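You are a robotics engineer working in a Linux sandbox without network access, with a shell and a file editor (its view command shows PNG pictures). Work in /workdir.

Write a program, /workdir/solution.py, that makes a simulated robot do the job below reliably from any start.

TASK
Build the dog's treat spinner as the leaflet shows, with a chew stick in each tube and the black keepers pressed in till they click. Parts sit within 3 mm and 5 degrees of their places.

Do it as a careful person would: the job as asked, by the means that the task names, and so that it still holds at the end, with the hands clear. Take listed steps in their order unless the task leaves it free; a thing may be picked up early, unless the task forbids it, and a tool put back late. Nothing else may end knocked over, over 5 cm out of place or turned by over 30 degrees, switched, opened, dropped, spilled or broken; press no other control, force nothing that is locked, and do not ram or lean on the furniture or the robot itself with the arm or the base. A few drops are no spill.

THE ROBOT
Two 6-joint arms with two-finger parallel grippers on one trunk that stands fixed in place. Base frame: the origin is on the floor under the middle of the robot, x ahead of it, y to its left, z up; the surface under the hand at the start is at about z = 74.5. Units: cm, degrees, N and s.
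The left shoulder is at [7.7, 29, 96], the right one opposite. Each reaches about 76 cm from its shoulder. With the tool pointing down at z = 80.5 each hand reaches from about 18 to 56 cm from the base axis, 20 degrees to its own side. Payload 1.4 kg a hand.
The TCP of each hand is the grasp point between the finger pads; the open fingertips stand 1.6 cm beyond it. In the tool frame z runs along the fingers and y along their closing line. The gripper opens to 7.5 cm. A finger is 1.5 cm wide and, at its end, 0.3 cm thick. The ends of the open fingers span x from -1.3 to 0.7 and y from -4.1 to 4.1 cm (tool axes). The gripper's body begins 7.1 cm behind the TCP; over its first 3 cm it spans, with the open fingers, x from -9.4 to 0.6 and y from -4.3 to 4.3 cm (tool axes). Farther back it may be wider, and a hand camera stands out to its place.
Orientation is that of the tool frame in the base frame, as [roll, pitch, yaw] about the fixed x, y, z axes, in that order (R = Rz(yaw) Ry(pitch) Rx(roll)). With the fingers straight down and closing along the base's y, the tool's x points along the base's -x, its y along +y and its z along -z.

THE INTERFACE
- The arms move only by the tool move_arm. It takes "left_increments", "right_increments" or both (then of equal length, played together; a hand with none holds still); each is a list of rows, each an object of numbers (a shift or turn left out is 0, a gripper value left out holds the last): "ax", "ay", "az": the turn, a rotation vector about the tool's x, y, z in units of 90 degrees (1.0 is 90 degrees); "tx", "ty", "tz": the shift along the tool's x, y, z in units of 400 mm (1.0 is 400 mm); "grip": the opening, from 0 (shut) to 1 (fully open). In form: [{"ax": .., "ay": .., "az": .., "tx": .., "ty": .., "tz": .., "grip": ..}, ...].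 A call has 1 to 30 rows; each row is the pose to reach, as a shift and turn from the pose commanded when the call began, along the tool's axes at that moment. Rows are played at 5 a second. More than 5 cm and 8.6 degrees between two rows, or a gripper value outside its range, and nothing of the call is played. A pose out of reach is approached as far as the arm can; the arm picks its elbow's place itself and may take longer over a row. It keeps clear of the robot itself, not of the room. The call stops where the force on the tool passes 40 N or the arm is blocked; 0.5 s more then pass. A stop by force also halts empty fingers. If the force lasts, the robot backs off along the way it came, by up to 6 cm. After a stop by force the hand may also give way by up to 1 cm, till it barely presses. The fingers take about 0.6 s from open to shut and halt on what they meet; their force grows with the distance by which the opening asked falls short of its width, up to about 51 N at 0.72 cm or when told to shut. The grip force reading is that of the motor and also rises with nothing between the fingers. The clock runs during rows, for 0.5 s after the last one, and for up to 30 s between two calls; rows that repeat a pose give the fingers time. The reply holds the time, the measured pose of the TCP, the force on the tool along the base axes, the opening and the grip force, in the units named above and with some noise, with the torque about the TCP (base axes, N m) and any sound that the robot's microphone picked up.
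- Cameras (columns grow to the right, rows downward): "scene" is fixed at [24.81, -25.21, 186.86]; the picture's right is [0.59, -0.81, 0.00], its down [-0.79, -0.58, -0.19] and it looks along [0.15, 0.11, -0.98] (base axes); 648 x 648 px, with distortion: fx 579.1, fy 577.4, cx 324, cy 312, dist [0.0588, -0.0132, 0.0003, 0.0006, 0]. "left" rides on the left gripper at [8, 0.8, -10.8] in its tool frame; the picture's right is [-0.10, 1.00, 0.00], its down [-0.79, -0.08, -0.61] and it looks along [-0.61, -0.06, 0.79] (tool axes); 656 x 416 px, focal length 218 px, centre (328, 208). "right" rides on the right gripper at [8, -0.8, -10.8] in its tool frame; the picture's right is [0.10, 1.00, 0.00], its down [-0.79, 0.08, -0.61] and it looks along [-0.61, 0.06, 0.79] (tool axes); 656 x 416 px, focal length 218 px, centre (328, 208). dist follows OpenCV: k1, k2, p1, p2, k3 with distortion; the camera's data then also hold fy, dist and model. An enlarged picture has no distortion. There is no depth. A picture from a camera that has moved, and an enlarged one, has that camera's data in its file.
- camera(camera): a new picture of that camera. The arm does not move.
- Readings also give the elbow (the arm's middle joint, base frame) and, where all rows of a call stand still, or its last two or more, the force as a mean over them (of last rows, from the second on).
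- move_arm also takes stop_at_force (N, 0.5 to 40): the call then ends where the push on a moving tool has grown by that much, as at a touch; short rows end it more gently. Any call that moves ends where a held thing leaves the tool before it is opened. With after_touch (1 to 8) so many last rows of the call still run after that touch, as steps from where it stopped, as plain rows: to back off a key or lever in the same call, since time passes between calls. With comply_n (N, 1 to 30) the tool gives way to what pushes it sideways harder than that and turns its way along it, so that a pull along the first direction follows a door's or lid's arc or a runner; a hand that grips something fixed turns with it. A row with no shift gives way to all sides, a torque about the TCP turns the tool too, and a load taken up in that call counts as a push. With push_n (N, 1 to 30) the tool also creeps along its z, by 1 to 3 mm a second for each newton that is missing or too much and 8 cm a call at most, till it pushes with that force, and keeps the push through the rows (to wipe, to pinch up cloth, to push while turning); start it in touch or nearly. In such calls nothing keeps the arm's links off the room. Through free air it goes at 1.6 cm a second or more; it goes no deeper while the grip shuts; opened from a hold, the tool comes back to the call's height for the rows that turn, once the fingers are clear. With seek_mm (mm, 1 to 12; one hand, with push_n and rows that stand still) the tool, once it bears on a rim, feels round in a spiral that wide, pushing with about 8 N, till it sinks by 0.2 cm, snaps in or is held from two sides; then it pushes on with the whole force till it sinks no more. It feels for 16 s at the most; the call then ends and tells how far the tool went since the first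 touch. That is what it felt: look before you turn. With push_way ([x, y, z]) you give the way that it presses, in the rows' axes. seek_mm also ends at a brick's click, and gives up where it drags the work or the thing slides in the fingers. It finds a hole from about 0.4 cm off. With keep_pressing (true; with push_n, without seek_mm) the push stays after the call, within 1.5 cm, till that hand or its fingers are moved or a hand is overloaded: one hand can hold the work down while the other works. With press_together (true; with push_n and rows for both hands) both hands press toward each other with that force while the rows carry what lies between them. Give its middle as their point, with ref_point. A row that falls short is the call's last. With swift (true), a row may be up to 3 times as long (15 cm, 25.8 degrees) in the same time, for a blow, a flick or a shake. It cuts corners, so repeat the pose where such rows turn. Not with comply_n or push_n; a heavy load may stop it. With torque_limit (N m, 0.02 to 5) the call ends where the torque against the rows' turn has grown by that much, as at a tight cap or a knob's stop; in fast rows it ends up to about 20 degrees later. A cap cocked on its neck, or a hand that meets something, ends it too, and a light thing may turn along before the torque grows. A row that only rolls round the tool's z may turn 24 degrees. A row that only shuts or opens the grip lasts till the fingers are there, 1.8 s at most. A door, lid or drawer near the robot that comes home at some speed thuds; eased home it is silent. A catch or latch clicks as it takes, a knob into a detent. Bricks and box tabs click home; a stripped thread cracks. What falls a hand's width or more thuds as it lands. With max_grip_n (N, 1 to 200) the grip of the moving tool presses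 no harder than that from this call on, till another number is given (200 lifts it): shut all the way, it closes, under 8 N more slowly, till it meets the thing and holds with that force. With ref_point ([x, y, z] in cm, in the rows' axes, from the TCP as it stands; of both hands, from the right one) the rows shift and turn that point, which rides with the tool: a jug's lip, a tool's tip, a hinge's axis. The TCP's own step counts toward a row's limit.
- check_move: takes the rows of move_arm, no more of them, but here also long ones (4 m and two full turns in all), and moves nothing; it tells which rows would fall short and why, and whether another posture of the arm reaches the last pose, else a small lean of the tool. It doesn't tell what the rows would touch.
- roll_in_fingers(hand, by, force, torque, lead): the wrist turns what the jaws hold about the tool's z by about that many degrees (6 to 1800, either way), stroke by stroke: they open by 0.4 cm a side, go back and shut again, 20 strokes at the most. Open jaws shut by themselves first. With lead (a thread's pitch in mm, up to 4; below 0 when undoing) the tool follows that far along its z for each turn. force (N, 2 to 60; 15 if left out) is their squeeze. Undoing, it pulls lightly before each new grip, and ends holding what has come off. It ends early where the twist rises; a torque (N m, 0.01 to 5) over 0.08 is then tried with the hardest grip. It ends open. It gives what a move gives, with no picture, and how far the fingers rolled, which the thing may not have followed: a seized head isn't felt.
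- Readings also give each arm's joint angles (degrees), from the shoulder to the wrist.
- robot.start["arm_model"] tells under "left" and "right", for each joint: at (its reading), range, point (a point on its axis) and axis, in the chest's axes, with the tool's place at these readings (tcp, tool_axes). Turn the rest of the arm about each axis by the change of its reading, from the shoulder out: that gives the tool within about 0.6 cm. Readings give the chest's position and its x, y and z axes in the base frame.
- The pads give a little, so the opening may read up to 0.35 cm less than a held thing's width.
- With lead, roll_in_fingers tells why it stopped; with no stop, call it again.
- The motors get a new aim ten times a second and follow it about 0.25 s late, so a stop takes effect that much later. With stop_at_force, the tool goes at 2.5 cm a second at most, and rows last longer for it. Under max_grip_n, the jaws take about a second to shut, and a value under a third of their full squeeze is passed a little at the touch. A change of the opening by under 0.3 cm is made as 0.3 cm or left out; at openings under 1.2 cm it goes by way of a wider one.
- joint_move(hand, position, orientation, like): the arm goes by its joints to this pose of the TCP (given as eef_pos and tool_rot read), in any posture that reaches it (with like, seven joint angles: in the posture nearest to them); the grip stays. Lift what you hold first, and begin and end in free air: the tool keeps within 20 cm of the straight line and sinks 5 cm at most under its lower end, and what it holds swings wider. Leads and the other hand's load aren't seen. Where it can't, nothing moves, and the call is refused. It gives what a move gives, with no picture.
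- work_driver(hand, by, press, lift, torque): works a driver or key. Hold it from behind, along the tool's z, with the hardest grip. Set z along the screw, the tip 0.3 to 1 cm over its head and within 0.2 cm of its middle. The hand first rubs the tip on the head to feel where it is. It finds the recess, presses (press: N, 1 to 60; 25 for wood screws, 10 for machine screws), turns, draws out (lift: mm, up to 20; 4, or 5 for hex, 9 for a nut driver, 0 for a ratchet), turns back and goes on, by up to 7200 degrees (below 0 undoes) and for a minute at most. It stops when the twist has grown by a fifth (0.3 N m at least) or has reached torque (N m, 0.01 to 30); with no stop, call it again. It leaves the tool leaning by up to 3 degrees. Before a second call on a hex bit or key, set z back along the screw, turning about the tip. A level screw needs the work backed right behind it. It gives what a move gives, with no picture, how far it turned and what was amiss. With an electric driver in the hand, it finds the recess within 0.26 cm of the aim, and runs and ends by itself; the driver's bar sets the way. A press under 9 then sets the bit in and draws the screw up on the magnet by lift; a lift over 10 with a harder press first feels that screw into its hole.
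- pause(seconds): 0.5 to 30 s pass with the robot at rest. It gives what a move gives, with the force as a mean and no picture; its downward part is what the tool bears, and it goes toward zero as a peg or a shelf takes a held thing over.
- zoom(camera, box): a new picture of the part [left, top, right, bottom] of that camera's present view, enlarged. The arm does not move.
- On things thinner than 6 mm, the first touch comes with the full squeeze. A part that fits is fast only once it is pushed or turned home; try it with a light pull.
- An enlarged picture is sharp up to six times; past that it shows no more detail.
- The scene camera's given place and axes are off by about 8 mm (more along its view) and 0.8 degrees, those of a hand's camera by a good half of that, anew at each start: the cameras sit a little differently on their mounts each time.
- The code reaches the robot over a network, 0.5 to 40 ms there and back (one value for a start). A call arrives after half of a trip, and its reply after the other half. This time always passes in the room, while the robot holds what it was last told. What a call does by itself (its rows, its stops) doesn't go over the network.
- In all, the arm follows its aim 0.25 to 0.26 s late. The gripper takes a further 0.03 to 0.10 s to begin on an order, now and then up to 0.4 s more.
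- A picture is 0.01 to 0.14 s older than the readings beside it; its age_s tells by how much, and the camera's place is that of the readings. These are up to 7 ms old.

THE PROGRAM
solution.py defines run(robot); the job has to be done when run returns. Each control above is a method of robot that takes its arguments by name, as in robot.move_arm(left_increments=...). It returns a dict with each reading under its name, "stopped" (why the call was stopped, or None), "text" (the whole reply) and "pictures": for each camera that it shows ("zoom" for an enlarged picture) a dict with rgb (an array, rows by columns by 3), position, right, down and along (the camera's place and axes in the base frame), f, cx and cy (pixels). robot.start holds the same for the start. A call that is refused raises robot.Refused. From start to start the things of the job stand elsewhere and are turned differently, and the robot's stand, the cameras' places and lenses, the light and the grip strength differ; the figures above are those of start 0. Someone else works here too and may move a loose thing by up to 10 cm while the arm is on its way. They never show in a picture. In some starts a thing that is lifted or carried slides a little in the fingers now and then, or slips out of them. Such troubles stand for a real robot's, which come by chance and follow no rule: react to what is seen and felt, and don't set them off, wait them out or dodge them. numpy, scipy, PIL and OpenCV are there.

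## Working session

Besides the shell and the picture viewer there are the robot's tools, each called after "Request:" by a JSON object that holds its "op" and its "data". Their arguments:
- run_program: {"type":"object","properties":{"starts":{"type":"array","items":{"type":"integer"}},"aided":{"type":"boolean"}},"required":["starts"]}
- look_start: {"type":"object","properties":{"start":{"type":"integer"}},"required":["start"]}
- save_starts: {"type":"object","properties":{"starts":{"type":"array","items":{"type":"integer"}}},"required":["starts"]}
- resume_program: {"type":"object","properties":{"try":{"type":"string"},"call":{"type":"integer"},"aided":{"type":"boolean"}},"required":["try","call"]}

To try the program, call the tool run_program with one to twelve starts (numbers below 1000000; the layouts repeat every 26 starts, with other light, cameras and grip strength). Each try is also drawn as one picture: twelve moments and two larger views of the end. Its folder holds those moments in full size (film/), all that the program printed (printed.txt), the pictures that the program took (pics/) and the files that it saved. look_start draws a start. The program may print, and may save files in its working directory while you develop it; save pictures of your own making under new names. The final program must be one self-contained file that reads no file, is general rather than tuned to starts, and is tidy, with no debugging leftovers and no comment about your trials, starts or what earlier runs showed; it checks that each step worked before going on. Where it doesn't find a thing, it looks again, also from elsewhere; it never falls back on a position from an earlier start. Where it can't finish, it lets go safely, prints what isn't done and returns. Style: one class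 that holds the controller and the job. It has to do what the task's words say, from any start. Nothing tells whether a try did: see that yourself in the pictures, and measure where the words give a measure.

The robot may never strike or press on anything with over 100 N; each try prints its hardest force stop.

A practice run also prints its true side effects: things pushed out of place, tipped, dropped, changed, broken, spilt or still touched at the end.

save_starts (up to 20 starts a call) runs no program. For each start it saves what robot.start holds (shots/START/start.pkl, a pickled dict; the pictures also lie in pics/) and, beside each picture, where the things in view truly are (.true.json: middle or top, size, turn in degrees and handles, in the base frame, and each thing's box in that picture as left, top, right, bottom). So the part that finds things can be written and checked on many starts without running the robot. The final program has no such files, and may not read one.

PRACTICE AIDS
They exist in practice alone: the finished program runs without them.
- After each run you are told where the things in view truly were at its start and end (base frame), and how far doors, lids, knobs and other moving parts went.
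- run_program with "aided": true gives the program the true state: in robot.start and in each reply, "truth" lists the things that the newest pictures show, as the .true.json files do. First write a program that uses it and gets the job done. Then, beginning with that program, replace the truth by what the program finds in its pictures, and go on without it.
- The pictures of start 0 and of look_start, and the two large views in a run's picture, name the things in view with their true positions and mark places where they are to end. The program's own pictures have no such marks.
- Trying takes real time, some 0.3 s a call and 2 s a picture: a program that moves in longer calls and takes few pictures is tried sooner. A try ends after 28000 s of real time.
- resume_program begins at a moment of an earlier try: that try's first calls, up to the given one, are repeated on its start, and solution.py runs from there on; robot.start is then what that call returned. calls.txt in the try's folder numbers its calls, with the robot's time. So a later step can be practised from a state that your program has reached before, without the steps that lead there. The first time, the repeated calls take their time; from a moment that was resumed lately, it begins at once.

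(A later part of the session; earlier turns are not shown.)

```bash
cd /workdir && cat src/30_vision.py src/35_spot.py
```

```text
# ---------------------------------------------------------------- pictures

EDGE_BINS = 12


def camera_pose(picture):
    R = Rotation.from_matrix(np.array([picture["right"], picture["down"], picture["along"]]).T)
    return pose(R.as_matrix(), picture["position"])


def make_tile(picture, view):
    """Edges of one enlarged picture: as a list to search, and as distance maps for each direction."""
    rgb = cv2.GaussianBlur(picture["rgb"].astype(np.float32), (0, 0), 0.9)
    tile = Record(view=view, f=picture["f"], centre=np.array([picture["cx"], picture["cy"]]) - 0.5, rgb=rgb,
                  free=np.ones(rgb.shape[:2], np.uint8), maps=None)
    for piece in view.blinds:
        piece = piece[piece[:, 2] > 1]
        if len(piece) > 2:
            outline = cv2.convexHull(np.int32(piece[:, :2] / piece[:, 2:] * tile.f + tile.centre))
            cv2.fillConvexPoly(tile.free, outline, 0)
            cv2.polylines(tile.free, [outline], True, 0, int(3 + tile.f * 0.02))
    tile.free[[0, 1, -2, -1]] = tile.free[:, [0, 1, -2, -1]] = 0
    tone = cv2.transform(np.sqrt(rgb + 4), np.float32([[0.33, 0.34, 0.33], [0.7, 0, -0.7], [-0.4, 0.8, -0.4]]))
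    gx, gy = cv2.Scharr(tone, -1, 1, 0, scale=1 / 32), cv2.Scharr(tone, -1, 0, 1, scale=1 / 32)
    xx, yy, xy = (cv2.transform(g, np.ones((1, 3), np.float32)) for g in (gx * gx, gy * gy, gx * gy))
    power, angle = cv2.cartToPolar(xx - yy, 2 * xy)
    power, angle = np.sqrt(power), angle / 2
    dx, dy = cv2.polarToCart(power * 1000, angle)
    floor = max(60, 2500 * np.median(power[::4, ::4]))
    v, u = np.nonzero(cv2.Canny(np.int16(dx), np.int16(dy), floor, 1.7 * floor, L2gradient=True) & tile.free)
    tile.pixels, tile.angles = np.c_[u, v], angle[v, u]
    step = np.c_[np.cos(tile.angles), np.sin(tile.angles)]
    step = np.rint(step / np.abs(step).max(1, keepdims=True, initial=1e-6)).astype(int)
    before, here, after = (power[v + k * step[:, 1], u + k * step[:, 0]] for k in (-1, 0, 1))
    peak = np.clip((after - before) / np.maximum(4 * here - 2 * (after + before), 1e-6), -0.5, 0.5)
    tile.edges = tile.pixels + peak[:, None] * step
    tile.tree = cKDTree(np.vstack([edge_keys(tile.edges, tile.angles), np.full(4, 1e5)]))
    return tile


def make_view(T, picture, blinds=()):
    """What a camera sees from the pose T, past the blinds (convex pieces in its own frame)."""
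    view = Record(T=T, blinds=blinds)
    view.tiles = [make_tile(picture, view)]
    return view


def edge_keys(uv, angle):
    return np.c_[uv, 5 * np.cos(2 * angle), 5 * np.sin(2 * angle)]


def distance_maps(tile):
    """For each direction, the distance in pixels to the nearest edge that runs about that way."""
    if tile.maps is None:
        tile.maps = np.empty((EDGE_BINS,) + tile.free.shape, np.float16)
        for k in range(EDGE_BINS):
            u, v = tile.pixels[np.cos(2 * (tile.angles - k * np.pi / EDGE_BINS)) > np.cos(32 * DEG)].T
            blank = np.ones(tile.free.shape, np.uint8)
            blank[v, u] = 0
            tile.maps[k] = cv2.distanceTransform(blank, cv2.DIST_L2, 3)
    return tile.maps


def project(tile, points, ways=None):
    """Pixels of points given in the camera's frame and, with ways, the angles of their edges' normals."""
    xy = points[..., :2] / np.maximum(points[..., 2:], 0.01)
    uv = xy * tile.f + tile.centre
    if ways is None:
        return uv
    along = ways[..., :2] - xy * ways[..., 2:]
    return uv, np.arctan2(along[..., 0], -along[..., 1])


def pixel_index(tile, uv):
    rows, columns = tile.free.shape
    return (np.clip(uv[..., 1] + 0.5, 0, rows - 1).astype(np.int32),
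            np.clip(uv[..., 0] + 0.5, 0, columns - 1).astype(np.int32))


def hidden(points, eye, things):
    """Which points are out of the eye's sight behind any of the things."""
    blocked = np.zeros(len(points), bool)
    for thing in things:
        back = inverse(thing.T)
        local = apply(back, points)
        rays = apply(back, [eye]) - local
        reach = np.linalg.norm(rays, axis=1)
        rays /= reach[:, None]
        for solid in thing.shape.solids:
            offset = solid.centre - local
            ahead = np.maximum((offset * rays).sum(1), 0)
            k = np.flatnonzero(~blocked & ((offset ** 2).sum(1) - ahead ** 2 < solid.radius ** 2))
            if len(k):
                slope = rays[k] @ solid.planes[:, :3].T + 1e-12
                cut = -(local[k] @ solid.planes[:, :3].T + solid.planes[:, 3] + 0.02) / slope
                enter = np.where(slope < 0, cut, 0).max(1).clip(0)
                blocked[k] = enter < np.minimum(np.where(slope > 0, cut, np.inf).min(1), reach[k])
    return blocked


def visible_edges(thing, eye):
    """Points and directions of a thing's edges that face the eye, and which of them form its outline."""
    shape = thing.shape
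    sight = unit(apply(inverse(thing.T), [eye]) - shape.points)
    a, b = ((face * sight).sum(1) for face in shape.faces)
    keep = (a * b < 0) | (shape.crease & (np.minimum(a, b) > 0.1))
    return apply(thing.T, shape.points[keep]), shape.ways[keep] @ thing.T[:3, :3].T, (a * b < 0)[keep]


def sightings(thing, views, screens):
    """For each tile, the edge points of a thing that it should show past the screening things."""
    found, screens = [], [thing] + [other for other in screens if other is not thing]
    for view in views:
        points, ways, outline = visible_edges(thing, view.T[:3, 3])
        local = apply(inverse(view.T), points)
        shown = np.array([tile.free[pixel_index(tile, project(tile, local))] > 0 for tile in view.tiles])
        k = np.flatnonzero(shown.any(0))
        shown[:, k[hidden(points[k], view.T[:3, 3], screens)]] = False
        shown[0] &= ~shown[1:].any(0)
        found += [Record(tile=tile, points=points[s], ways=ways[s], outline=outline[s], blur=thing.shape.blur)
                  for tile, s in zip(view.tiles, shown) if s.sum() > 5]
    return found


def edge_match(seen, motions, slack, most=60):
    """For each motion, how near the moved edge points come to edges; slack (cm) is what counts as near."""
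    total, count = np.zeros(len(motions)), 0
    for s in seen:
        stride = len(s.points) // most + 1
        M = (inverse(s.tile.view.T) @ motions).astype(np.float32)
        local = apply(M, np.float32(s.points[::stride]))
        uv, angle = project(s.tile, local, np.float32(s.ways[::stride]) @ np.swapaxes(M[:, :3, :3], 1, 2))
        index = pixel_index(s.tile, uv)
        away = distance_maps(s.tile)[(np.rint(angle * (EDGE_BINS / np.pi)).astype(int) % EDGE_BINS,) + index]
        near = np.maximum(1 - away / (2 + slack * s.tile.f / np.maximum(local[..., 2], 1)), 0)
        total = total + np.where(s.tile.free[index], near, 0.3).mean(1) * len(s.points)
        count += len(s.points)
    return total / max(count, 1)


def search_motion(seen, pivot, cov, slack, rng, tries=400, rounds=6, most=60):
    """The motion within cov that best lays the points on edges, by a narrowing random search."""
    mean, scatter, stiffness = np.zeros(6), cov, np.linalg.inv(cov)
    for width in np.geomspace(slack, slack / 4, rounds):
        v = np.vstack([mean, rng.multivariate_normal(mean, scatter, tries, method="cholesky")])
        merit = edge_match(seen, twist(v, pivot), width, most) - 0.003 * ((v @ stiffness) * v).sum(1)
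        best = v[np.argsort(-merit)[:tries // 16]]
        mean = best[0]
        scatter = 0.5 * (best - mean).T @ (best - mean) / len(best) + 0.08 * scatter
    return mean


def nearest_edges(tile, uv, angle, limit):
    """How many pixels, along its normal, each edge point lies from a like edge (at most limit)."""
    k = tile.tree.query(edge_keys(uv, angle), distance_upper_bound=limit.max() + 2)[1].clip(max=len(tile.edges))
    offset = tile.tree.data[k, :2] - uv
    return np.clip(offset[:, 0] * np.cos(angle) + offset[:, 1] * np.sin(angle), -limit, limit)


def refine_motion(seen, pivot, cov, v, slack):
    """Least-squares fit of the motion v. Returns it and its covariance."""
    stiffness = np.linalg.inv(cov)
    for width in (slack, slack, slack / 2, slack / 2, slack / 4, slack / 8, 0, 0):
        normal, pull, motion = stiffness.copy(), -stiffness @ v, twist(v, pivot)
        for s in seen:
            tile, R = s.tile, s.tile.view.T[:3, :3]
            points = apply(motion, s.points)
            local = (points - tile.view.T[:3, 3]) @ R
            uv, angle = project(tile, local, s.ways @ motion[:3, :3].T @ R)
            scale = tile.f / np.maximum(local[:, 2], 5)
            limit = 1.5 + (width + s.blur) * scale
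            miss = nearest_edges(tile, uv, angle, limit)
            across = np.c_[np.cos(angle), np.sin(angle)]
            slope = np.c_[across, -(across * (uv - tile.centre)).sum(1) / tile.f] @ R.T * scale[:, None]
            J = np.c_[slope, np.cross(points - pivot - v[:3], slope)]
            weight = (1 - (miss / limit) ** 2) ** 2 / (1.2 ** 2 + (3 * s.blur * scale) ** 2)
            normal += (J.T * weight) @ J
            pull += J.T @ (weight * miss)
        v = v + np.linalg.solve(normal, pull)
    return v, np.linalg.inv(normal)


def edge_share(seen):
    """The share of edge points that lie on edges, beyond what clutter explains. Creases may well not show."""
    found, wanted = 0.0, 8.0
    for s in seen:
        local = apply(inverse(s.tile.view.T), s.points)
        uv, angle = project(s.tile, local, s.ways @ s.tile.view.T[:3, :3])
        limit = 1.1 + s.blur * s.tile.f / np.maximum(local[:, 2], 5)
        aside = np.c_[np.cos(angle), np.sin(angle)] * (2 + 2 * limit[:, None])
        before, hit, after = (np.abs(nearest_edges(s.tile, uv + k * aside, angle, limit)) < limit for k in (-1, 0, 1))
        chance = 0.35 * (before.sum() + after.sum())
        found += hit.sum() - chance
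        wanted += np.where(hit | s.outline, 1, 0.35).sum() - chance
    return max(found, 0) / max(wanted, 8)


def fit_pose(thing, views, screens, cov, slack, rng=None, tries=300):
    """Move a thing, within cov, to where the views show it (with rng: by a search). Returns its edge share there."""
    start, pivot, v = thing.T, thing.T[:3, 3], np.zeros(6)
    for searching in [True] * bool(rng) + [False, False]:
        seen, back = sightings(thing, views, screens), inverse(twist(v, pivot))
        for s in seen:
            s.points, s.ways = apply(back, s.points), s.ways @ back[:3, :3].T
        if searching:
            v = search_motion(seen, pivot, cov, slack, rng, tries)
        else:
            v = refine_motion(seen, pivot, cov, v, slack)[0]
        thing.T, slack = twist(v, pivot) @ start, slack / 2
    return edge_share(sightings(thing, views, screens))


# ---------------------------------------------------------------- spotting parts

# Ranges of warmth, greenness and brightness: logarithms of colours, taken against the board's mat.
COLOURS = {"wood": ((0.42, 0.04, -0.9), (1.2, 0.24, 2)), "black": ((0.1, -0.06, -4), (0.75, 0.08, 0.15)),
           "brown": ((1.1, -0.14, -2), (2.3, 0.11, 0.1)), "red": ((0.5, -2, -2), (3, -0.16, 2)),
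           "yellow": ((0.8, 0.3, -2), (4, 2, 2)), "blue": ((-3, -0.3, -2), (-0.3, 0.3, 2))}
KIT = {"post": ["wood"] * 4, "tube": ["red", "yellow", "blue"], "keeper": ["black"] * 4, "stick": ["brown"] * 3}
CELL = np.array([0.4, 0.4, 0.8])


def has_colour(rgb, mat, colour):
    tone = np.log((rgb + 8) / (mat + 8)) @ np.array([[1, 0, -1], [-0.5, 1, -0.5], [1 / 3] * 3]).T
    return ((tone > COLOURS[colour][0]) & (tone < COLOURS[colour][1])).all(-1)


def colours_at(points, view, screens):
    """The colours of those points that the view's wide picture shows."""
    tile = view.tiles[0]
    index = pixel_index(tile, project(tile, apply(inverse(view.T), points)))
    return tile.rgb[index][(tile.free[index] > 0) & ~hidden(points, view.T[:3, 3], screens)]


def colour_share(part, views, screens):
    """How much of a part shows its colour."""
    points, others = apply(part.T, part.shape.core), [thing for thing in screens if thing is not part]
    hits = np.concatenate([has_colour(colours_at(points, view, others), view.mat, part.colour) for view in views])
    return hits.sum() / max(len(hits), 1)


def nearest_views(views, T):
    return sorted(views, key=lambda view: np.linalg.norm(view.T[:3, 3] - T[:3, 3]))[:4]


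def resting_turns(kind):
    """Orientations in which a loose part may be found."""
    def spun(step, end, *tilts):
        return [rot(2, yaw * DEG) @ rot(1, b * DEG) @ rot(0, a * DEG) for a, b in tilts for yaw in np.arange(0, end, step)]

    upright = spun(15, 180, (0, 0), (180, 0))
    if kind == "post":
        return upright + spun(7.5, 360, (66, 0), (78, 0), (90, 0), (102, 0), (114, 0), (0, 90))
    if kind == "keeper":
        return upright + spun(15, 360, (65, 0), (90, 0), (115, 0), (90, 25), (90, -25), (0, 30), (0, 90))
    lying = spun(7.5, 360, (0, 78), (0, 90), (0, 102))
    return upright + lying if kind == "tube" else upright[:1] + lying


def look_alikes(kind):
    """Turns of a part that leave its bulk where it is."""
    if kind == "post":
        return [twist(np.r_[0, 0, z, 0, np.pi, 0], np.zeros(3)) for z in (0, 1.6)] + [shift(1.6 * Z), shift(-1.6 * Z), *pose(rot(2, np.array([-50, -25, 25, 50]) * DEG))]
    if kind == "keeper":
        return [twist(np.r_[0, 0, 0, a * DEG, 0, 0], 0.5 * Z) for a in range(45, 360, 45)]
    spins = [pose(rot(2, a * DEG) @ rot(1, b * DEG)) for a in range(0, 180, 20) for b in (0, 180)]
    return spins[1:] if kind == "tube" else []


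def evidence(views, low, high, colours, known):
    """A grid of cells over a region, holding what the views show there: level edges by direction, then colours."""
    cells = np.float32(np.stack(np.meshgrid(*map(np.arange, low, high, CELL), indexing="ij"), -1))
    points = cells.reshape(-1, 3)
    ways = rot(2, np.arange(EDGE_BINS) * np.pi / EDGE_BINS) @ X
    total, count = np.zeros((len(points), EDGE_BINS + len(colours)), np.float32), np.full(len(points), 0.3, np.float32)
    for view in views:
        local = apply(np.float32(inverse(view.T)), points)
        steep = np.flatnonzero(local @ view.T[2, :3] < -0.75 * np.linalg.norm(local, axis=1))
        for tile in view.tiles:
            v, u = pixel_index(tile, project(tile, local[steep]))
            shown = tile.free[v, u] > 0
            if not shown.any():
                continue
            k, weight = steep[shown], 0.3 if tile is view.tiles[0] else 1.0
            rows, columns = np.mgrid[1:tile.free.shape[0]:2, 1:tile.free.shape[1]:2][..., None]
            rays = np.stack(np.broadcast_arrays(columns - tile.centre[0], rows - tile.centre[1], tile.f), -1)
            angle = project(tile, np.float32(rays), np.float32(ways @ view.T[:3, :3]))[1]
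            away = distance_maps(tile)[np.rint(angle * (EDGE_BINS / np.pi)).astype(int) % EDGE_BINS, rows, columns]
            near = np.maximum(1 - away * np.median(local[k, 2]) / (0.6 * tile.f), 0)
            layers = np.dstack([near] + [has_colour(tile.rgb[1::2, 1::2], view.mat, colour) for colour in colours])
            total[k] += np.float32(weight * layers)[v[shown] // 2, u[shown] // 2]
            count[k] += weight
    total /= count[:, None]
    for thing in known:
        for block in thing.shape.blocks:
            solid = convex(apply(thing.T, block))
            k = np.flatnonzero(((points > solid.corners.min(0)) & (points < solid.corners.max(0))).all(1))
            total[k[outside(solid, points[k]) < -0.15], EDGE_BINS:] = -1
    return np.ascontiguousarray(np.int16(200 * total).reshape(cells.shape[:3] + (-1,)).transpose(3, 2, 0, 1))


def likely_poses(kind, edges, colour, low):
    """Poses at which a part's outline from above and its colour match the evidence, the best first."""
    turns, rim = resting_turns(kind), 17
    _, levels, nx, ny = edges.shape
    best, choice = np.zeros((2, nx - 2 * rim, ny - 2 * rim)), np.zeros((2, nx - 2 * rim, ny - 2 * rim, 2), int)
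    for n, R in enumerate(turns):
        part = Record(shape=SHAPES[kind], T=pose(R))
        points, ways, _ = visible_edges(part, 100 * Z)
        keep = (np.abs(ways[:, 2]) < 0.7) & ~hidden(points, 100 * Z, [part])
        keep &= points[:, 2] > points[:, 2].max() - 6.5
        bins = np.rint(np.arctan2(ways[keep, 1], ways[keep, 0]) * EDGE_BINS / np.pi).astype(int) % EDGE_BINS
        core, heights = apply(part.T, part.shape.core), apply(part.T, part.shape.corners)[:, 2] / CELL[2]
        samples = [(edges[bins[k]], points[keep][k]) for k in np.linspace(0, len(bins) - 1, 42).astype(int)]
        samples += [(colour, core[k]) for k in np.linspace(0, len(core) - 1, 18).astype(int)]
        first = int(np.ceil(-heights.min()))
        last = min(first + 9, levels - int(np.ceil(heights.max())))
        score = np.zeros((last - first,) + best.shape[1:], np.int16)
        for layer, point in samples:
            i, j, k = np.rint(point / CELL).astype(int)
            score += layer[first + k:last + k, rim + i:nx - rim + i, rim + j:ny - rim + j]
        top, upright = score.max(0) / (200 * len(samples)), int(abs(R[2, 2]) > 0.8)
        better = top > best[upright]
        best[upright, better] = top[better]
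        choice[upright, better] = np.c_[np.full(better.sum(), n), first + score[:, better].argmax(0)]
    while best.max() > 0.3:
        at = upright, i, j = np.unravel_index(best.argmax(), best.shape)
        n, k = choice[at]
        yield best[at], pose(turns[n], low + CELL * (i + rim, j + rim, k))
        best[upright, max(i - 4, 0):i + 5, max(j - 4, 0):j + 5] = 0


def overlap(part, others):
    """How deep (cm) a part's core lies in the table or in other things."""
    core = apply(part.T, part.shape.core)
    depth = TABLE_TOP - core[:, 2].min()
    for other in others:
        local = apply(inverse(other.T), core)
        for hollow in other.shape.hollows:
            local = local[outside(hollow, local) > 0.1]
        depth = max([depth] + [-outside(solid, local).min(initial=1) for solid in other.shape.solids])
    return depth
```

```bash
cd /workdir && cat src/40_robot.py src/50_see.py
```

```text
# ---------------------------------------------------------------- the job

class SpinnerBuilder:
    """Drives the two arms and their cameras through the whole assembly."""

    GRIP_FORCE = {"post": 200, "keeper": 200, "tube": 30, "stick": 20}
    SURVEY_LINES = (-4, 7, -13, -1, 14, -9)
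    PLAY = np.r_[[0.12] * 3, [0.3 * DEG] * 3]

    def __init__(self, robot):
        self.robot = robot
        self.rng = np.random.default_rng(0)
        self.board = Record(kind="board", shape=SHAPES["board"], T=np.eye(4))
        self.base = Record(kind="base", shape=SHAPES["base"], T=np.eye(4))
        self.parts, self.doubted = [], []
        self.clicks = self.surveys = self.stalls = 0
        self.moving, self.press_limit = None, 23
        self.seats = {kind: seats(kind) for kind in ("post", "tube", "keeper", "stick")}
        self.arms = [Record(name=name, first=7 + 18 * k, held=None, mat=np.full(3, 110.0)) for k, name in enumerate(SIDE)]
        self.read(robot.start)
        for arm in self.arms:
            arm.mount = inverse(arm.reading) @ camera_pose(robot.start["pictures"][arm.name])
            arm.command, arm.command_doubt = arm.reading, spread(0.03, 0.05)
        # A Kalman filter holds where the board lies (x, y, z, yaw), where the base lies on it (x, y, yaw) and,
        # for each arm, the errors of its joint readings, the error of its camera's mount and its present play.
        per_arm = np.r_[np.array([1, 1, 2, 1.5, 1.8, 2.2]) * DEG, [0.4] * 3, [0.5 * DEG] * 3, self.PLAY]
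        self.state = np.r_[ARM_LENGTH, 0, TABLE_HEIGHT - TABLE_TOP, np.zeros(40)]
        self.cov = np.diag(np.r_[0, 0, 0.5, 0, 0.1, 0.1, 0.3 * DEG, per_arm, per_arm] ** 2)

    # ------------------------------------------------------------ where the arms are

    def read(self, reply):
        self.reply = reply
        self.clicks += any(line.startswith("heard") and ("snap" in line or "click" in line) for line in reply["text"].splitlines())
        for arm in self.arms:
            R = Rotation.from_euler("xyz", reply[arm.name + "_tool_rot"], degrees=True).as_matrix()
            arm.reading = pose(R, reply[arm.name + "_eef_pos"])
            arm.opening = reply[arm.name + "_gripper_width"]
            arm.force = np.array(reply[arm.name + "_force"])
            arm.q = solve_arm(arm.name, arm.reading)[0]
            if arm.held:
                arm.held.T = self.tool(arm) @ arm.hold

    def stand(self, state=None):
        """Pose of the robot's base frame."""
        state = self.state if state is None else state
        return inverse(pose(rot(2, state[3]), state[:3]))

    @staticmethod
    def base_pose(state):
        return pose(rot(2, state[6]), (state[4], state[5], 0))

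    def unsettle(self, shifts):
        """Allow for the base, and a little for the board, having been pushed by about that many cm."""
        self.cov[:7, :7] += np.diag((shifts * np.array([0.2, 0.2, 0, 0.3 * DEG, 1, 1, 4 * DEG])) ** 2)

    def things(self, ignored=None):
        return [thing for thing in [self.board, self.base] + self.parts if thing is not ignored]

    def tool(self, arm, q=None, state=None):
        """True pose of the tool when the joints read q."""
        state = self.state if state is None else state
        errors, _, play = state[arm.first:arm.first + 18].reshape(3, 6)
        T = arm_frames(arm.name, (arm.q if q is None else q) + errors)[-1]
        return self.stand(state) @ T @ twist(play, -8 * Z)

    def mount(self, arm, state=None):
        state = self.state if state is None else state
        return twist(state[arm.first + 6:arm.first + 12], arm.mount[:3, 3]) @ arm.mount

    def camera(self, arm, state=None):
        return self.tool(arm, state=state) @ self.mount(arm, state)

    def joints_for(self, arm, T):
        """Joint readings that put the tool truly at T, and their margin in degrees."""
        errors, _, play = self.state[arm.first:arm.first + 18].reshape(3, 6)
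        q, margin = solve_arm(arm.name, inverse(self.stand()) @ T @ inverse(twist(play, -8 * Z)))
        return q - errors, np.minimum(margin, joint_margin(q - errors))

    def loosen(self, arm, distance):
        """The farther an arm goes, the less is known of its play."""
        keep, k = np.exp(-0.02 - distance / 20), np.arange(arm.first + 12, arm.first + 18)
        self.state[k] *= keep
        self.cov[k] *= keep
        self.cov[:, k] *= keep
        self.cov[k, k] += (1 - keep ** 2) * self.PLAY ** 2

    # ------------------------------------------------------------ moving

    def send(self, arm, rows, **options):
        """One call of move_arm. Raises InterruptedError if it is stopped or the held part is gone."""
        self.moving, before = arm, arm.reading
        self.read(self.robot.move_arm(**{arm.name + "_increments": rows}, **options))
        self.loosen(arm, np.dot(apart(arm.reading, before), (1, 20)))
        if self.reply["stopped"]:
            arm.command, arm.command_doubt = arm.reading, spread(0.5, 1.0)
            raise InterruptedError(self.reply["stopped"])

    def drive(self, arm, joints, opening=None, in_touch=False, **options):
        """Play a list of joint readings as rows."""
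        for first in range(0, len(joints), 30):
            chunk, rows = arm_frames(arm.name, np.array(joints[first:first + 30]))[-1], []
            for D in inverse(arm.command) @ chunk:
                values = np.r_[Rotation.from_matrix(D[:3, :3]).as_rotvec() / (90 * DEG), D[:3, 3] / 40]
                rows.append(dict(zip(("ax", "ay", "az", "tx", "ty", "tz"), values.tolist())))
            if opening is not None:
                rows[0]["grip"] = float(np.clip(opening / FULL_OPENING, 0, 1))
            self.send(arm, rows, **options)
            self.follow_command(arm, chunk[-1], in_touch)
            if arm.held and arm.opening < EMPTY_OPENING:
                raise InterruptedError(f"the {arm.held.kind} has slipped out")
            if "leant on" in self.reply["text"]:
                raise InterruptedError("the arm has touched something")

    @staticmethod
    def follow_command(arm, command, in_touch):
        """Keep track of the pose that rows start from; in free air the readings scatter around it."""
        carry, way = np.eye(6), command[:3, 3] - arm.command[:3, 3]
        carry[:3, 3:] = np.cross(way, np.eye(3))
        doubt = carry @ arm.command_doubt @ carry.T + spread(0.01, 0.02)
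        gain = doubt @ np.linalg.inv(doubt + spread(0.08, 0.25) * (1 + np.linalg.norm(way) / 5)) * (not in_touch)
        arm.command = twist(gain @ difference(arm.reading, command), command[:3, 3]) @ command
        arm.command_doubt = doubt - gain @ doubt

    def grip(self, arm, opening, **options):
        self.send(arm, [{"grip": float(np.clip(opening / FULL_OPENING, 0, 1))}] * 2, **options)

    def slide(self, arm, T, step=1.5, **options):
        """Move the tool to T in a straight line, step cm a row."""
        start = self.tool(arm, solve_arm(arm.name, arm.command)[0])
        v = difference(T, start)
        count = int(max(np.linalg.norm(v[:3]) / step, np.linalg.norm(v[3:]) / (4 * DEG))) + 1
        shares = np.r_[np.arange(1, count + 1) / (count + 0.25), 1]
        self.drive(arm, self.joints_for(arm, twist(shares[:, None] * v, start[:3, 3]) @ start)[0], **options)

    def bear(self, arm, poses, point, force):
        """Take the tool through the poses, aimed so far past them that it exerts a force at a point (in its own frame).

        The joints give way unevenly, so an aim straight below would also push sideways.
        """
        errors = self.state[arm.first:arm.first + 6]
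        joints = [q + joint_torques(arm.name, q + errors, point, force) / JOINT_STIFFNESS
                  for q in self.joints_for(arm, np.reshape(poses, (-1, 4, 4)))[0]]
        self.drive(arm, self.rows_between(arm, [solve_arm(arm.name, arm.command)[0]] + joints, 0.5), in_touch=True)

    def rows_between(self, arm, corners, step=3.5):
        """Joint readings along straight lines in joint space, spaced as rows may be."""
        rows = []
        for a, b in zip(corners, corners[1:]):
            T = arm_frames(arm.name, np.linspace(a, b, 13))[-1]
            moves = np.linalg.norm(np.diff(T[:, :3, 3], axis=0), axis=1)
            turns = np.linalg.norm(np.diff(T[:, :3, :3], axis=0), axis=(1, 2)) / np.sqrt(2) / DEG
            rows += list(np.linspace(a, b, int(12 * np.maximum(moves, turns / 2.1).max() / step) + 2)[1:])
        return np.array(rows)

    def room_along(self, arm, joints, obstacles, opening, horizon):
        """Least room of the arm, the hand and what it holds at each of the joint readings."""
        T = self.tool(arm, joints)
        balls = hand_balls(round(opening, 1), 0)
        if arm.held:
            skin = apply(arm.hold, arm.held.shape.skin)
            balls = np.vstack([balls, np.c_[skin, np.full(len(skin), 0.1)]])
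        links, radii = arm_balls(arm.name, joints)
        centres = np.concatenate([apply(T, balls[:, :3]), apply(self.stand(), links)], 1)
        return clearance(centres, np.r_[balls[:, 3], radii], obstacles, horizon).min(1)

    def route(self, arm, goal, opening):
        """A short, roomy way through joint space to the goal, or None.

        It comes as the rows before and after the place where the fingers go to the opening, short ones where it is tight.
        """
        obstacles, start, wanted = self.obstacles(arm.held), arm.q, 2.5
        at_ends = np.r_[self.room_along(arm, start[None], obstacles, arm.opening, wanted),
                        self.room_along(arm, goal[None], obstacles, opening, wanted)]
        ends = self.tool(arm, np.array([start, goal]))

        def raised(q, T):
            options = [[]]
            for height in (4, 8, 12, 17):
                above, margin = self.joints_for(arm, shift(height * Z) @ T)
                options += [[above]] * int(margin > 1) + [[q - height * DEG * np.array([0, 1.6, 0, 0, 0, 0])]]
            return options + [[q - np.array([0, 15, 25, 0, 0, 0]) * DEG], [q - np.array([0, 40, 0, 0, 0, 0]) * DEG]]

        ways = [np.clip([start, *a, *b, goal], np.minimum(JOINT_LOW, start), np.maximum(JOINT_HIGH, start))
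                for a in raised(start, ends[0]) for b in raised(goal, ends[1])]
        ways.sort(key=lambda way: np.linalg.norm(np.diff(way, axis=0) * (4, 4, 3, 2, 2, 1), axis=1).sum())
        best, least = None, -1.8
        for way in ways:
            joints = np.vstack([start, self.rows_between(arm, way, 1.2)])
            gone = np.linalg.norm(self.tool(arm, joints)[:, None, :3, 3] - ends[:, :3, 3], axis=2)
            needed = (at_ends - 0.4 + 0.15 * gone).min(1).clip(max=wanted)
            room = after = self.room_along(arm, joints, obstacles, arm.opening, wanted)
            if opening != arm.opening:
                after = self.room_along(arm, joints, obstacles, opening, wanted)
            k = np.argmax(np.minimum(room, after))
            room = np.r_[room[:k + 1], after[k + 1:]]
            spare = (room - needed).min()
            if spare > least and (room > np.minimum(needed, 0.3)).all() and after[k] > min(room[k] - 0.01, 0.3):
                time = np.cumsum(np.interp(room, (1.3, wanted), (1, 0.34))).astype(int)
                kept = np.diff(time, prepend=-1) > 0
                best, least = ([*joints[:k][kept[:k]], joints[k]], [*joints[k:][kept[k:]], goal]), spare
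                if spare > -0.01:
                    break
        return best

    def travel(self, arm, goal, opening=None):
        """Go through free air to the joint readings goal, with the other arm out of the way."""
        if goal is not REST[arm.name]:
            self.rest(self.other(arm))
        same = opening is None or abs(opening - arm.opening) < 0.3
        for _ in range(3):
            legs = self.route(arm, goal, arm.opening if same else opening)
            if legs and same:
                return self.drive(arm, legs[0] + legs[1])
            if legs:
                self.drive(arm, legs[0][1:])
                return self.drive(arm, 3 * legs[0][-1:] + legs[1], opening)
            self.rise(arm, 5)
        raise InterruptedError("there is no clear way")

    def rise(self, arm, height):
        """Lift the tool along the faces of its fingers, as far as it can go up to height."""
        T = self.tool(arm)
        steps = shift(np.linspace(0, height, 6)[:, None] * unit(Z - T[2, 1] * T[:3, 1])) @ T
        self.slide(arm, steps[np.cumprod(self.joints_for(arm, steps[1:])[1] > -2).sum()])

    def other(self, arm):
        return self.arms[arm is self.arms[0]]

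    def rest(self, arm):
        if np.abs(arm.q - REST[arm.name]).max() > 5 * DEG:
            self.travel(arm, REST[arm.name])

    # ------------------------------------------------------------ seeing

    def enlarged(self, camera, local=None):
        """An enlarged picture around points given in the camera's frame, or else of its whole view."""
        lens = self.robot.start["pictures"][camera]
        size = np.array(lens["rgb"].shape[1::-1])
        middle = half = size / 2
        if local is not None:
            uv = (local[:, :2] / np.maximum(local[:, 2:], 1) * lens["f"] + (lens["cx"], lens["cy"])).clip(0, size)
            half = size / 2 * np.clip((np.ptp(uv, axis=0) / size).max(), 0.2, 0.5)
            middle = ((uv.min(0) + uv.max(0)) / 2).clip(half, size - half)
        corners = [round(float(v)) for v in (*(middle - half), *(middle + half))]
        return self.robot.zoom(camera=camera, box=corners)["pictures"]["zoom"]

    def hand_view(self, arm):
        """A wide picture from a hand's camera, with the hand itself masked."""
        picture = self.enlarged(arm.name)
        arm.reading = camera_pose(picture) @ inverse(arm.mount)
        arm.q = solve_arm(arm.name, arm.reading)[0]
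        blinds = [apply(inverse(self.mount(arm)), piece) for piece in hand_pieces(arm.opening)]
        return make_view(self.camera(arm), picture, blinds)

    def learn(self, model, view, marks, screens, least=0.5):
        """Fit a view, whose pose is model(state), to things of known pose (marks), and tell the filter if it fits."""
        def expected():
            return [s for thing in marks for s in sightings(thing, [view], screens)]

        here = model(self.state)
        H = np.array([difference(model(self.state + step), here) for step in 1e-4 * np.eye(len(self.state))]).T / 1e-4
        doubt = H @ self.cov @ H.T
        gain = self.cov @ H.T @ np.linalg.inv(doubt)
        slack = max(0.3, 0.7 * np.sqrt(np.trace(doubt[:3, :3])))
        best = None
        for tries in (0, 500, 500, 1500):
            state, view.T = self.state, here
            for again in (False, True):
                seen, eye, v = expected(), view.T[:3, 3], np.zeros(6)
                if tries and not again:
                    v = search_motion(seen, eye, doubt, slack, self.rng, tries, 8, 100)
                v, left = refine_motion(seen, eye, doubt, v, 0.2 if again else max(0.3, slack / 3))
                state = state - gain @ v
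                view.T = model(state)
            share = edge_share(expected())
            if share > least:
                best, least = (state, self.cov - gain @ (doubt - left) @ gain.T), share
            if least > (0.8 if tries or slack < 0.4 else 1):
                break
        if best:
            self.state, self.cov = best[0], (best[1] + best[1].T) / 2
        view.T = model(self.state)
        return least if best else 0.0

    def look(self, arm, *focuses):
        """A wide picture and one for each set of points, from a camera that is then located by the board."""
        view = self.hand_view(arm)
        for points in focuses:
            view.tiles.append(make_tile(self.enlarged(arm.name, apply(inverse(view.T), points)), view))
        view.fit = self.learn(lambda state: self.camera(arm, state), view, [self.board], self.things()), self.see_base(arm, view)
        if arm.held:
            arm.held.T = self.tool(arm) @ arm.hold
        mat = colours_at(MAT_POINTS, view, self.things())
        if len(mat) > 150 and view.T[2, 3] > 25:
            arm.mat = np.median(mat, 0)
        view.mat = arm.mat
        return view

    def see_base(self, arm, view):
        """Follow the base, which lies loose on the board, with all that is built on it."""
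        share, cov = 0.0, self.cov.copy()
        marks = [self.base] + [part for part in self.parts if part.kind == "post" and part.done]
        shown = sum(len(s.points) for thing in marks for s in sightings(thing, [view], self.things()))
        for shifts in (0, 1.0):
            if not share and shown > 60:
                self.unsettle(shifts)
                share = self.learn(lambda state: self.base.T @ inverse(self.base_pose(state)) @ self.camera(arm, state),
                                   view, marks, self.things(), 0.65)
        if not share:
            self.cov = cov
        view.T, self.base.T = self.camera(arm), self.base_pose(self.state)
        for seat in itertools.chain(*self.seats.values()):
            seat.T = self.base.T @ seat.on_base
            if seat.part:
                seat.part.T = seat.T
        return share

    def see_fingertips(self, arm):
        """Learn from the open fingertips' outline how the camera sits on the hand."""
        tips = Record(shape=fingertip_shape(), T=np.eye(4))
        view = make_view(self.mount(arm), self.enlarged(arm.name, apply(inverse(self.mount(arm)), 1.3 * tips.shape.corners)))
        return self.learn(lambda state: self.mount(arm, state), view, [tips], [])

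    def viewpoint(self, arm, target, eye):
        """Joint readings, clear of everything, that bring the camera near eye with target in view beside the fingers."""
        obstacles, best = self.obstacles(arm.held), arm.q
        for scatter in (70, 30, 14, 7, 3):
            q = best + scatter * DEG * self.rng.normal(size=(6000, 6))
            q = np.vstack([best, q[joint_margin(q) > 4]])
            C = self.tool(arm, q) @ self.mount(arm)
            sight = unit(apply(inverse(C), [target])[:, 0])
            cost = (np.linalg.norm(C[:, :3, 3] - eye, axis=1) / 5 + (sight[:, 0] / 0.45) ** 2
                    + ((np.arctan2(-sight[:, 1], sight[:, 2]) / DEG - 24) / 6) ** 2 + 0.5 * np.linalg.norm(q - arm.q, axis=1))
            top = np.argsort(cost)[:30]
            best = q[top[np.argmin(cost[top] - 20 * self.room_along(arm, q[top], obstacles, FULL_OPENING, 4.0))]]
        return best

    def look_from(self, target, offset, radius, arm=None):
        """Look at the region within radius of target from about target + offset, by default with the nearer arm."""
        eye = np.add(target, offset)
        arm = arm or self.arms[int(apply(inverse(self.stand()), [eye])[0, 1] < 0)]
        self.travel(arm, self.viewpoint(arm, target, eye), None if arm.held else FULL_OPENING)
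        return self.look(arm, target + box(radius, radius, min(radius, 3)))

    def find_board(self, tolerance):
        """Search the table for the work board, with the scene camera or else with either hand's."""
        grid = np.array(list(itertools.product(np.arange(-21, 22, 1.5), np.arange(-24, 25, 1.5), [0], [0], [0],
                                               np.arange(-20, 21, 2.5) * DEG)))
        for arm in [None] + self.arms:
            if arm:
                self.travel(arm, self.viewpoint(arm, np.zeros(3), np.array([-15, 8 * SIDE[arm.name], 45])))
                view, doubt = self.hand_view(arm), spread(1.0, 2.5)
            else:
                picture = self.enlarged("scene")
                view, doubt = make_view(self.stand() @ camera_pose(picture), picture), spread(1.2, 0.8)
            seen, fits = sightings(self.board, [view], []) + sightings(self.base, [view], []), []
            merit = np.concatenate([edge_match(seen, twist(some, np.zeros(3)), 1.2, 150) for some in np.array_split(grid, 8)])
            for _ in range(6):
                v = grid[np.argmax(merit)]
                merit[np.linalg.norm((grid - v) * (1, 1, 0, 0, 0, 30), axis=1) < 4] = 0
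                guess = Record(shape=self.board.shape, T=twist(v, np.zeros(3)))
                fits.append((fit_pose(guess, [view], [], doubt, 1.2, self.rng), guess.T))
            share, T = max(fits, key=lambda fit: fit[0])
            if share > 0.45:
                T = inverse(self.stand()) @ T
                if np.dot(apart(T, inverse(self.stand())), (1, 30)) > tolerance:
                    self.state[[0, 1, 3]] = T[0, 3], T[1, 3], np.arctan2(T[1, 0], T[0, 0])
                    self.cov[:4, :4] += np.diag([1.5, 1.5, 0, 1.5 * DEG]) ** 2
                return True
        return False
```

```bash
cd /workdir && cat src/60_find.py src/90_job.py src/dev.py
```

```text
    # ------------------------------------------------------------ finding parts

    def judge(self, part, views, cov, slack, search=True):
        """Fit a part to the views. Returns how well (0 to 1) its edges, its colour and the room for it then agree."""
        others = self.things(part)
        share = fit_pose(part, views, others, cov, slack, self.rng if search else None)
        colour = colour_share(part, views, others) * (2 if part.kind == "tube" else 1)  # Tubes mirror what is near them.
        return share * min(0.3 + 0.8 * colour, 1) * np.clip(1 - 1.5 * overlap(part, others), 0, 1)

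    def best_alike(self, part, views, merit):
        """Try the poses that look much like the part's present one, and keep the best."""
        start = best = part.T
        for turn in look_alikes(part.kind):
            part.T = start @ turn
            other = self.judge(part, views, spread(0.3, 8), 0.4, False)
            if other > merit:
                best, merit = part.T, other
        part.T = best
        return self.judge(part, views, spread(0.3, 5), 0.2, False)

    def missing(self):
        """Kinds and colours of the parts whose places are not known."""
        wanted = collections.Counter((kind, colour) for kind in KIT for colour in KIT[kind])
        return wanted - collections.Counter((part.kind, part.colour) for part in self.parts)

    def spot_parts(self, views, low, high, floor):
        """Add the missing parts that the views show between the corners low and high (x, y), a little over floor."""
        low, high = np.r_[np.subtract(low, 7), floor], np.r_[np.add(high, 7), floor + 17.6]
        wanted = list(self.missing())
        layers = evidence(views, low, high, [colour for _, colour in wanted], self.things())
        for (kind, colour), layer in zip(wanted, layers[EDGE_BINS:]):
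            doubtful = []
            tried = [(1, seat.T) for seat, _ in self.free_seats(kind) if seat.cost]
            for score, T in itertools.chain(tried, likely_poses(kind, layers[:EDGE_BINS], layer, low)):
                part = Record(kind=kind, colour=colour, shape=SHAPES[kind], T=T, seat=None, done=False, checked=False, failed=[])
                if overlap(part, self.parts) > 0.3:
                    continue
                part.merit = self.judge(part, nearest_views(views, T), spread(0.4, (9, 9, 5)), 0.5)
                if part.merit > 0.35:
                    part.merit = self.best_alike(part, nearest_views(views, T), part.merit)
                self.note(kind, colour, round(score, 2), T[:3, 3].round(1), round(part.merit, 2), part.T[:3, 3].round(2), part.T[2, :3].round(2))
                (self.parts if part.merit > 0.72 else doubtful).append(part)
                if len(doubtful) > 12 or not self.missing()[kind, colour]:
                    break
            for part in sorted(doubtful, key=lambda part: -part.merit)[:6]:
                if self.missing()[kind, colour] and part.merit > 0.3:
                    part.merit = self.judge(part, nearest_views(views, part.T), spread(0.2, 4), 0.3)
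                    if part.merit > 0.5:
                        self.parts.append(part)

    def track(self, part, views):
        """Follow a part in new views. Returns whether it is still about where it was."""
        start = part.T
        for cov, slack, search in ((spread((0.2, 0.2, 0.1), (1, 1, 3)), 0.25, False), (spread(0.7, 10), 0.7, True)):
            part.T = start
            merit = self.judge(part, views, cov, slack, search)
            self.note("track", part.kind, round(merit, 2), difference(part.T, start) * [1, 1, 1, 57, 57, 57])
            if merit > 0.55:
                return True
        part.T = start
        return False

    def lose(self, part):
        print(f"The {part.kind} is not where it was.")
        self.parts = [other for other in self.parts if other is not part]
        self.doubted.append(part.T[:3, 3])
        if part.seat:
            part.seat.part = None

    def take_stock(self, views, low, high):
        """Find anew the loose parts between the corners low and high (x, y)."""
        for part in [part for part in self.parts if not part.seat and (part.T[:2, 3].clip(low, high) == part.T[:2, 3]).all()]:
            if not self.track(part, nearest_views(views, part.T)):
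                self.lose(part)
        if self.missing():
            self.spot_parts(views, low, high, TABLE_TOP - 0.8)
        tops = [part.T[:2, 3] for part in self.parts if part.seat and np.abs(part.T[:2, 3].clip(low, high) - part.T[:2, 3]).max() < 4]
        if self.missing() and tops:
            self.spot_parts(views, np.min(tops, 0) - 4, np.max(tops, 0) + 4, 11.2)
        if not self.missing():
            self.doubted.clear()

    def search_around(self, middle):
        """Look from three sides at the place where a part was last seen."""
        views = [self.look_from(np.r_[middle[:2], 1], offset, 15) for offset in ((-9, 0, 36), (4, 9, 36), (4, -9, 36))]
        self.take_stock(views, middle[:2] - 13, middle[:2] + 13)

    def survey(self, x):
        """Look at the whole length of the table, along a line at x."""
        for arm in self.arms:
            self.rest(arm)
        self.find_board(3.0 * bool(self.parts))
        views = []
        for k, y in enumerate(range(48, -49, -12)):
            views.append(self.look_from(np.array([x, y, 1]), (6 * (-1) ** k, 0, 38), 15))
            if abs(y) == 24:
                self.see_fingertips(self.arms[y < 0])
        self.take_stock(views, (x - 17, -60), (x + 22, 58))

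    def note(self, *words):
        pass


    # ------------------------------------------------------------ the job

    def inspect(self, part):
        """Look at a built part, if need be from several sides. One that is off is done anew, unless more is built on it."""
        seat = part.seat
        for offset in ((-15, 0, 17), (-8, 8, 22), (-8, -8, 22)):
            view = self.look_from(seat.T[:3, 3], offset, 7)
            part.done = self.track(part, [view]) and within(part.T, seat.T, IN_PLACE[part.kind])
            self.note("INSPECT", part.kind, part.done, np.array(view.fit), difference(part.T, seat.T) * [1, 1, 1, 57, 57, 57])
            if part.done:
                break
        part.checked, part.T = True, seat.T
        upon = {"post": "tube", "tube": "keeper", "keeper": "keeper"}.get(part.kind)
        if not part.done and not any(other.seat and other.kind == upon and abs((other.T - part.T)[1, 3]) < 4 for other in self.parts):
            self.lose(part)

    def free_seats(self, kind):
        """The seats of a kind that are still empty, with their colours, in order towards the side where such parts lie."""
        order = 1 if kind in ("tube", "stick") else -1
        return [(seat, colour) for seat, colour in zip(self.seats[kind], KIT[kind]) if not seat.part][::order]

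    def make_room(self, part, seat):
        """Set aside what keeps a part from being grasped or built in, or else push the part clear."""
        for other in self.in_the_way(part, shift(-3 * Z) @ seat.T, 3) + self.in_the_way(part, part.T, 2):
            plan = self.plan(other, seat, np.array([part.T[:3, 3], seat.T[:3, 3]]))
            if plan:
                return self.pick(plan)
        part = (self.in_the_way(part, seat.T, 0.2) + [part])[0]
        self.doubted.append(part.T[:3, 3])
        self.push(part)

    def fetch(self, kind):
        """Pick up the part of a kind that is easiest to build in next."""
        pairs = []
        for seat, colour in self.free_seats(kind):
            loose = [part for part in self.parts if (part.kind, part.colour) == (kind, colour) and not part.seat]
            for part in loose:
                if not seat.pressed and any(within(T, seat.T, IN_PLACE[kind]) for T in part.T @ like_turns(kind)):
                    part.seat, seat.part = seat, part
                    return None
            plans = [plan for part in loose if (plan := self.plan(part, seat))]
            if plans:
                return self.pick(min(plans, key=lambda plan: plan.cost))
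            pairs += [(part, seat) for part in loose]
        self.stalls += 1
        part, seat = pairs[self.stalls // 3 % len(pairs)]
        if self.stalls % 3 == 1:
            self.doubted += [part.T[:3, 3]] + [other.T[:3, 3] for other in self.in_the_way(part, seat.T, 0.2)]
        else:
            self.make_room(part, seat)

    def step(self):
        """Do the next thing that the job needs. Returns False once nothing more can be done."""
        holder = next((arm for arm in self.arms if arm.held), None)
        unchecked = next((part for part in self.parts if part.seat and not part.checked), None)
        kind = next((kind for kind in KIT if self.free_seats(kind)), None)
        at_hand = any(part.kind == kind and not part.seat for part in self.parts)
        if not self.missing():
            self.surveys = 0
        if holder:
            self.put(holder)
        elif self.doubted:
            self.search_around(self.doubted.pop())
        elif unchecked:
            self.inspect(unchecked)
        elif self.missing() and self.surveys < (2 if at_hand else len(self.SURVEY_LINES)):
            self.surveys += 1
            self.survey(self.SURVEY_LINES[self.surveys - 1])
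        elif at_hand and self.stalls < 30:
            self.fetch(kind)
        else:
            return False
        return True

    def recover(self):
        """After a stop, see whether the hand still holds its part, and get it out of touch."""
        arm = self.moving
        self.read(self.robot.pause(seconds=1))
        self.unsettle(0.3)
        if arm.held and self.has_clicked(arm):
            self.slide(arm, shift(0.2 * Z) @ self.tool(arm), in_touch=True)
            return
        if arm.held and arm.opening < EMPTY_OPENING:
            self.lose(arm.held)
            arm.held = None
        elif not arm.held and arm.opening > EMPTY_OPENING:
            self.grip(arm, arm.opening + 0.6)
        self.rise(arm, 3)

    def work(self, most):
        """Take steps till none is left, going on after stops."""
        stopped = False
        for _ in range(most):
            try:
                if stopped:
                    stopped = False
                    self.recover()
                if not self.step():
                    return
            except (InterruptedError, self.robot.Refused) as trouble:
                print("Stopped:", trouble)
                stopped = True

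    def build(self):
        """Do the whole job, look it over once more, and clear the hands."""
        for arm in self.arms:
            self.drive(arm, self.rows_between(arm, [arm.q, REST[arm.name]]))
        self.work(300)
        for part in self.parts:
            part.checked = part.kind != "tube"
        self.work(30)
        for arm in self.arms:
            if arm.held:
                self.put_back(arm)
            self.rest(arm)
        undone = [f"{kind} {k + 1}" for kind in KIT for k, seat in enumerate(self.seats[kind]) if not (seat.part and seat.part.done)]
        print("Not in place, counting from the left: " + ", ".join(undone) if undone else "The spinner is built.")


def run(robot):
    SpinnerBuilder(robot).build()
import pickle, time, traceback, builtins
np.set_printoptions(precision=2, suppress=True, linewidth=200, legacy='1.25')
OUT = open('log.txt', 'w', buffering=1); VIEWS = open('views.pkl', 'wb')
def print(*w): builtins.print('PRINT', *w, file=OUT)
_mt = make_tile
def make_tile(picture, view):
    t = _mt(picture, view); t.picture = picture; return t
class Spy:
    def __init__(s, robot, b=None): s.r = robot; s.start = robot.start; s.Refused = robot.Refused; s.n = 0; s.truth = None
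    def __getattr__(s, name):
        def f(**k):
            s.n += 1
            if s.n == 1400: raise SystemExit
            r = getattr(s.r, name)(**k)
            if name == 'zoom': r['pictures']['zoom']['call'] = s.n
            if 'truth' in r and r['truth']: s.truth = r['truth']
            return r
        return f
class Dev(SpinnerBuilder):
    def note(self, *w): builtins.print(self.robot.n, *w, file=OUT)
    def extra(self):
        r = self.reply; return [l for l in r['text'].splitlines() if not l.startswith(('left', 'right', 'time', 'chest', 'stops so'))]
    def drive(self, arm, joints, opening=None, in_touch=False, **o):
        super().drive(arm, joints, opening, in_touch, **o)
        if len(joints): self.note('  drive', arm.name[0], len(joints), 't%.0f' % self.reply['time'], self.tool(arm)[:3, 3], 'err', difference(arm.reading, arm_frames(arm.name, np.array(joints[-1]))[-1]) * [1, 1, 1, 57, 57, 57], 'F', arm.force)
    def send(self, arm, rows, **o):
        try: super().send(arm, rows, **o)
        finally:
            if self.extra(): self.note('EXTRA', *self.extra())
    def recover(self):
        self.troubles = getattr(self, 'troubles', 0) + 1
        if self.troubles > 12: raise SystemExit
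        super().recover()
    def grip(self, arm, opening, **o):
        super().grip(arm, opening, **o); self.note('  grip', opening, arm.opening, self.reply[arm.name + '_grasp_force'], 'F', arm.force)
    def look(self, arm, *f):
        before = self.state.copy(), self.cov.copy()
        v = super().look(arm, *f)
        pickle.dump(dict(n=self.robot.n, arm=arm.name, q=arm.q, opening=arm.opening, before=before, state=self.state, T=v.T, blinds=v.blinds, mat=v.mat, fit=v.fit, truth=self.robot.truth,
                         pics=[{k: x for k, x in t.picture.items() if k != 'rgb'} for t in v.tiles], hold=arm.hold if arm.held else None,
                         parts=[(p.kind, p.colour, p.T, p.seat.on_base if p.seat else None, p is arm.held) for p in self.parts]), VIEWS); VIEWS.flush()
        return v
def run(robot):
    b = Dev(Spy(robot))
    try: b.build()
    except BaseException: b.note('CRASH', traceback.format_exc())
    try: b.note('TRUTH', [(t['name'][-5:], t['centre'], t.get('tilt')) for t in robot.camera(camera='scene').get('truth', [])])
    except Exception: pass
    import resource; b.note('END cpu', time.process_time(), 'rss', resource.getrusage(resource.RUSAGE_SELF).ru_maxrss // 1024)
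```

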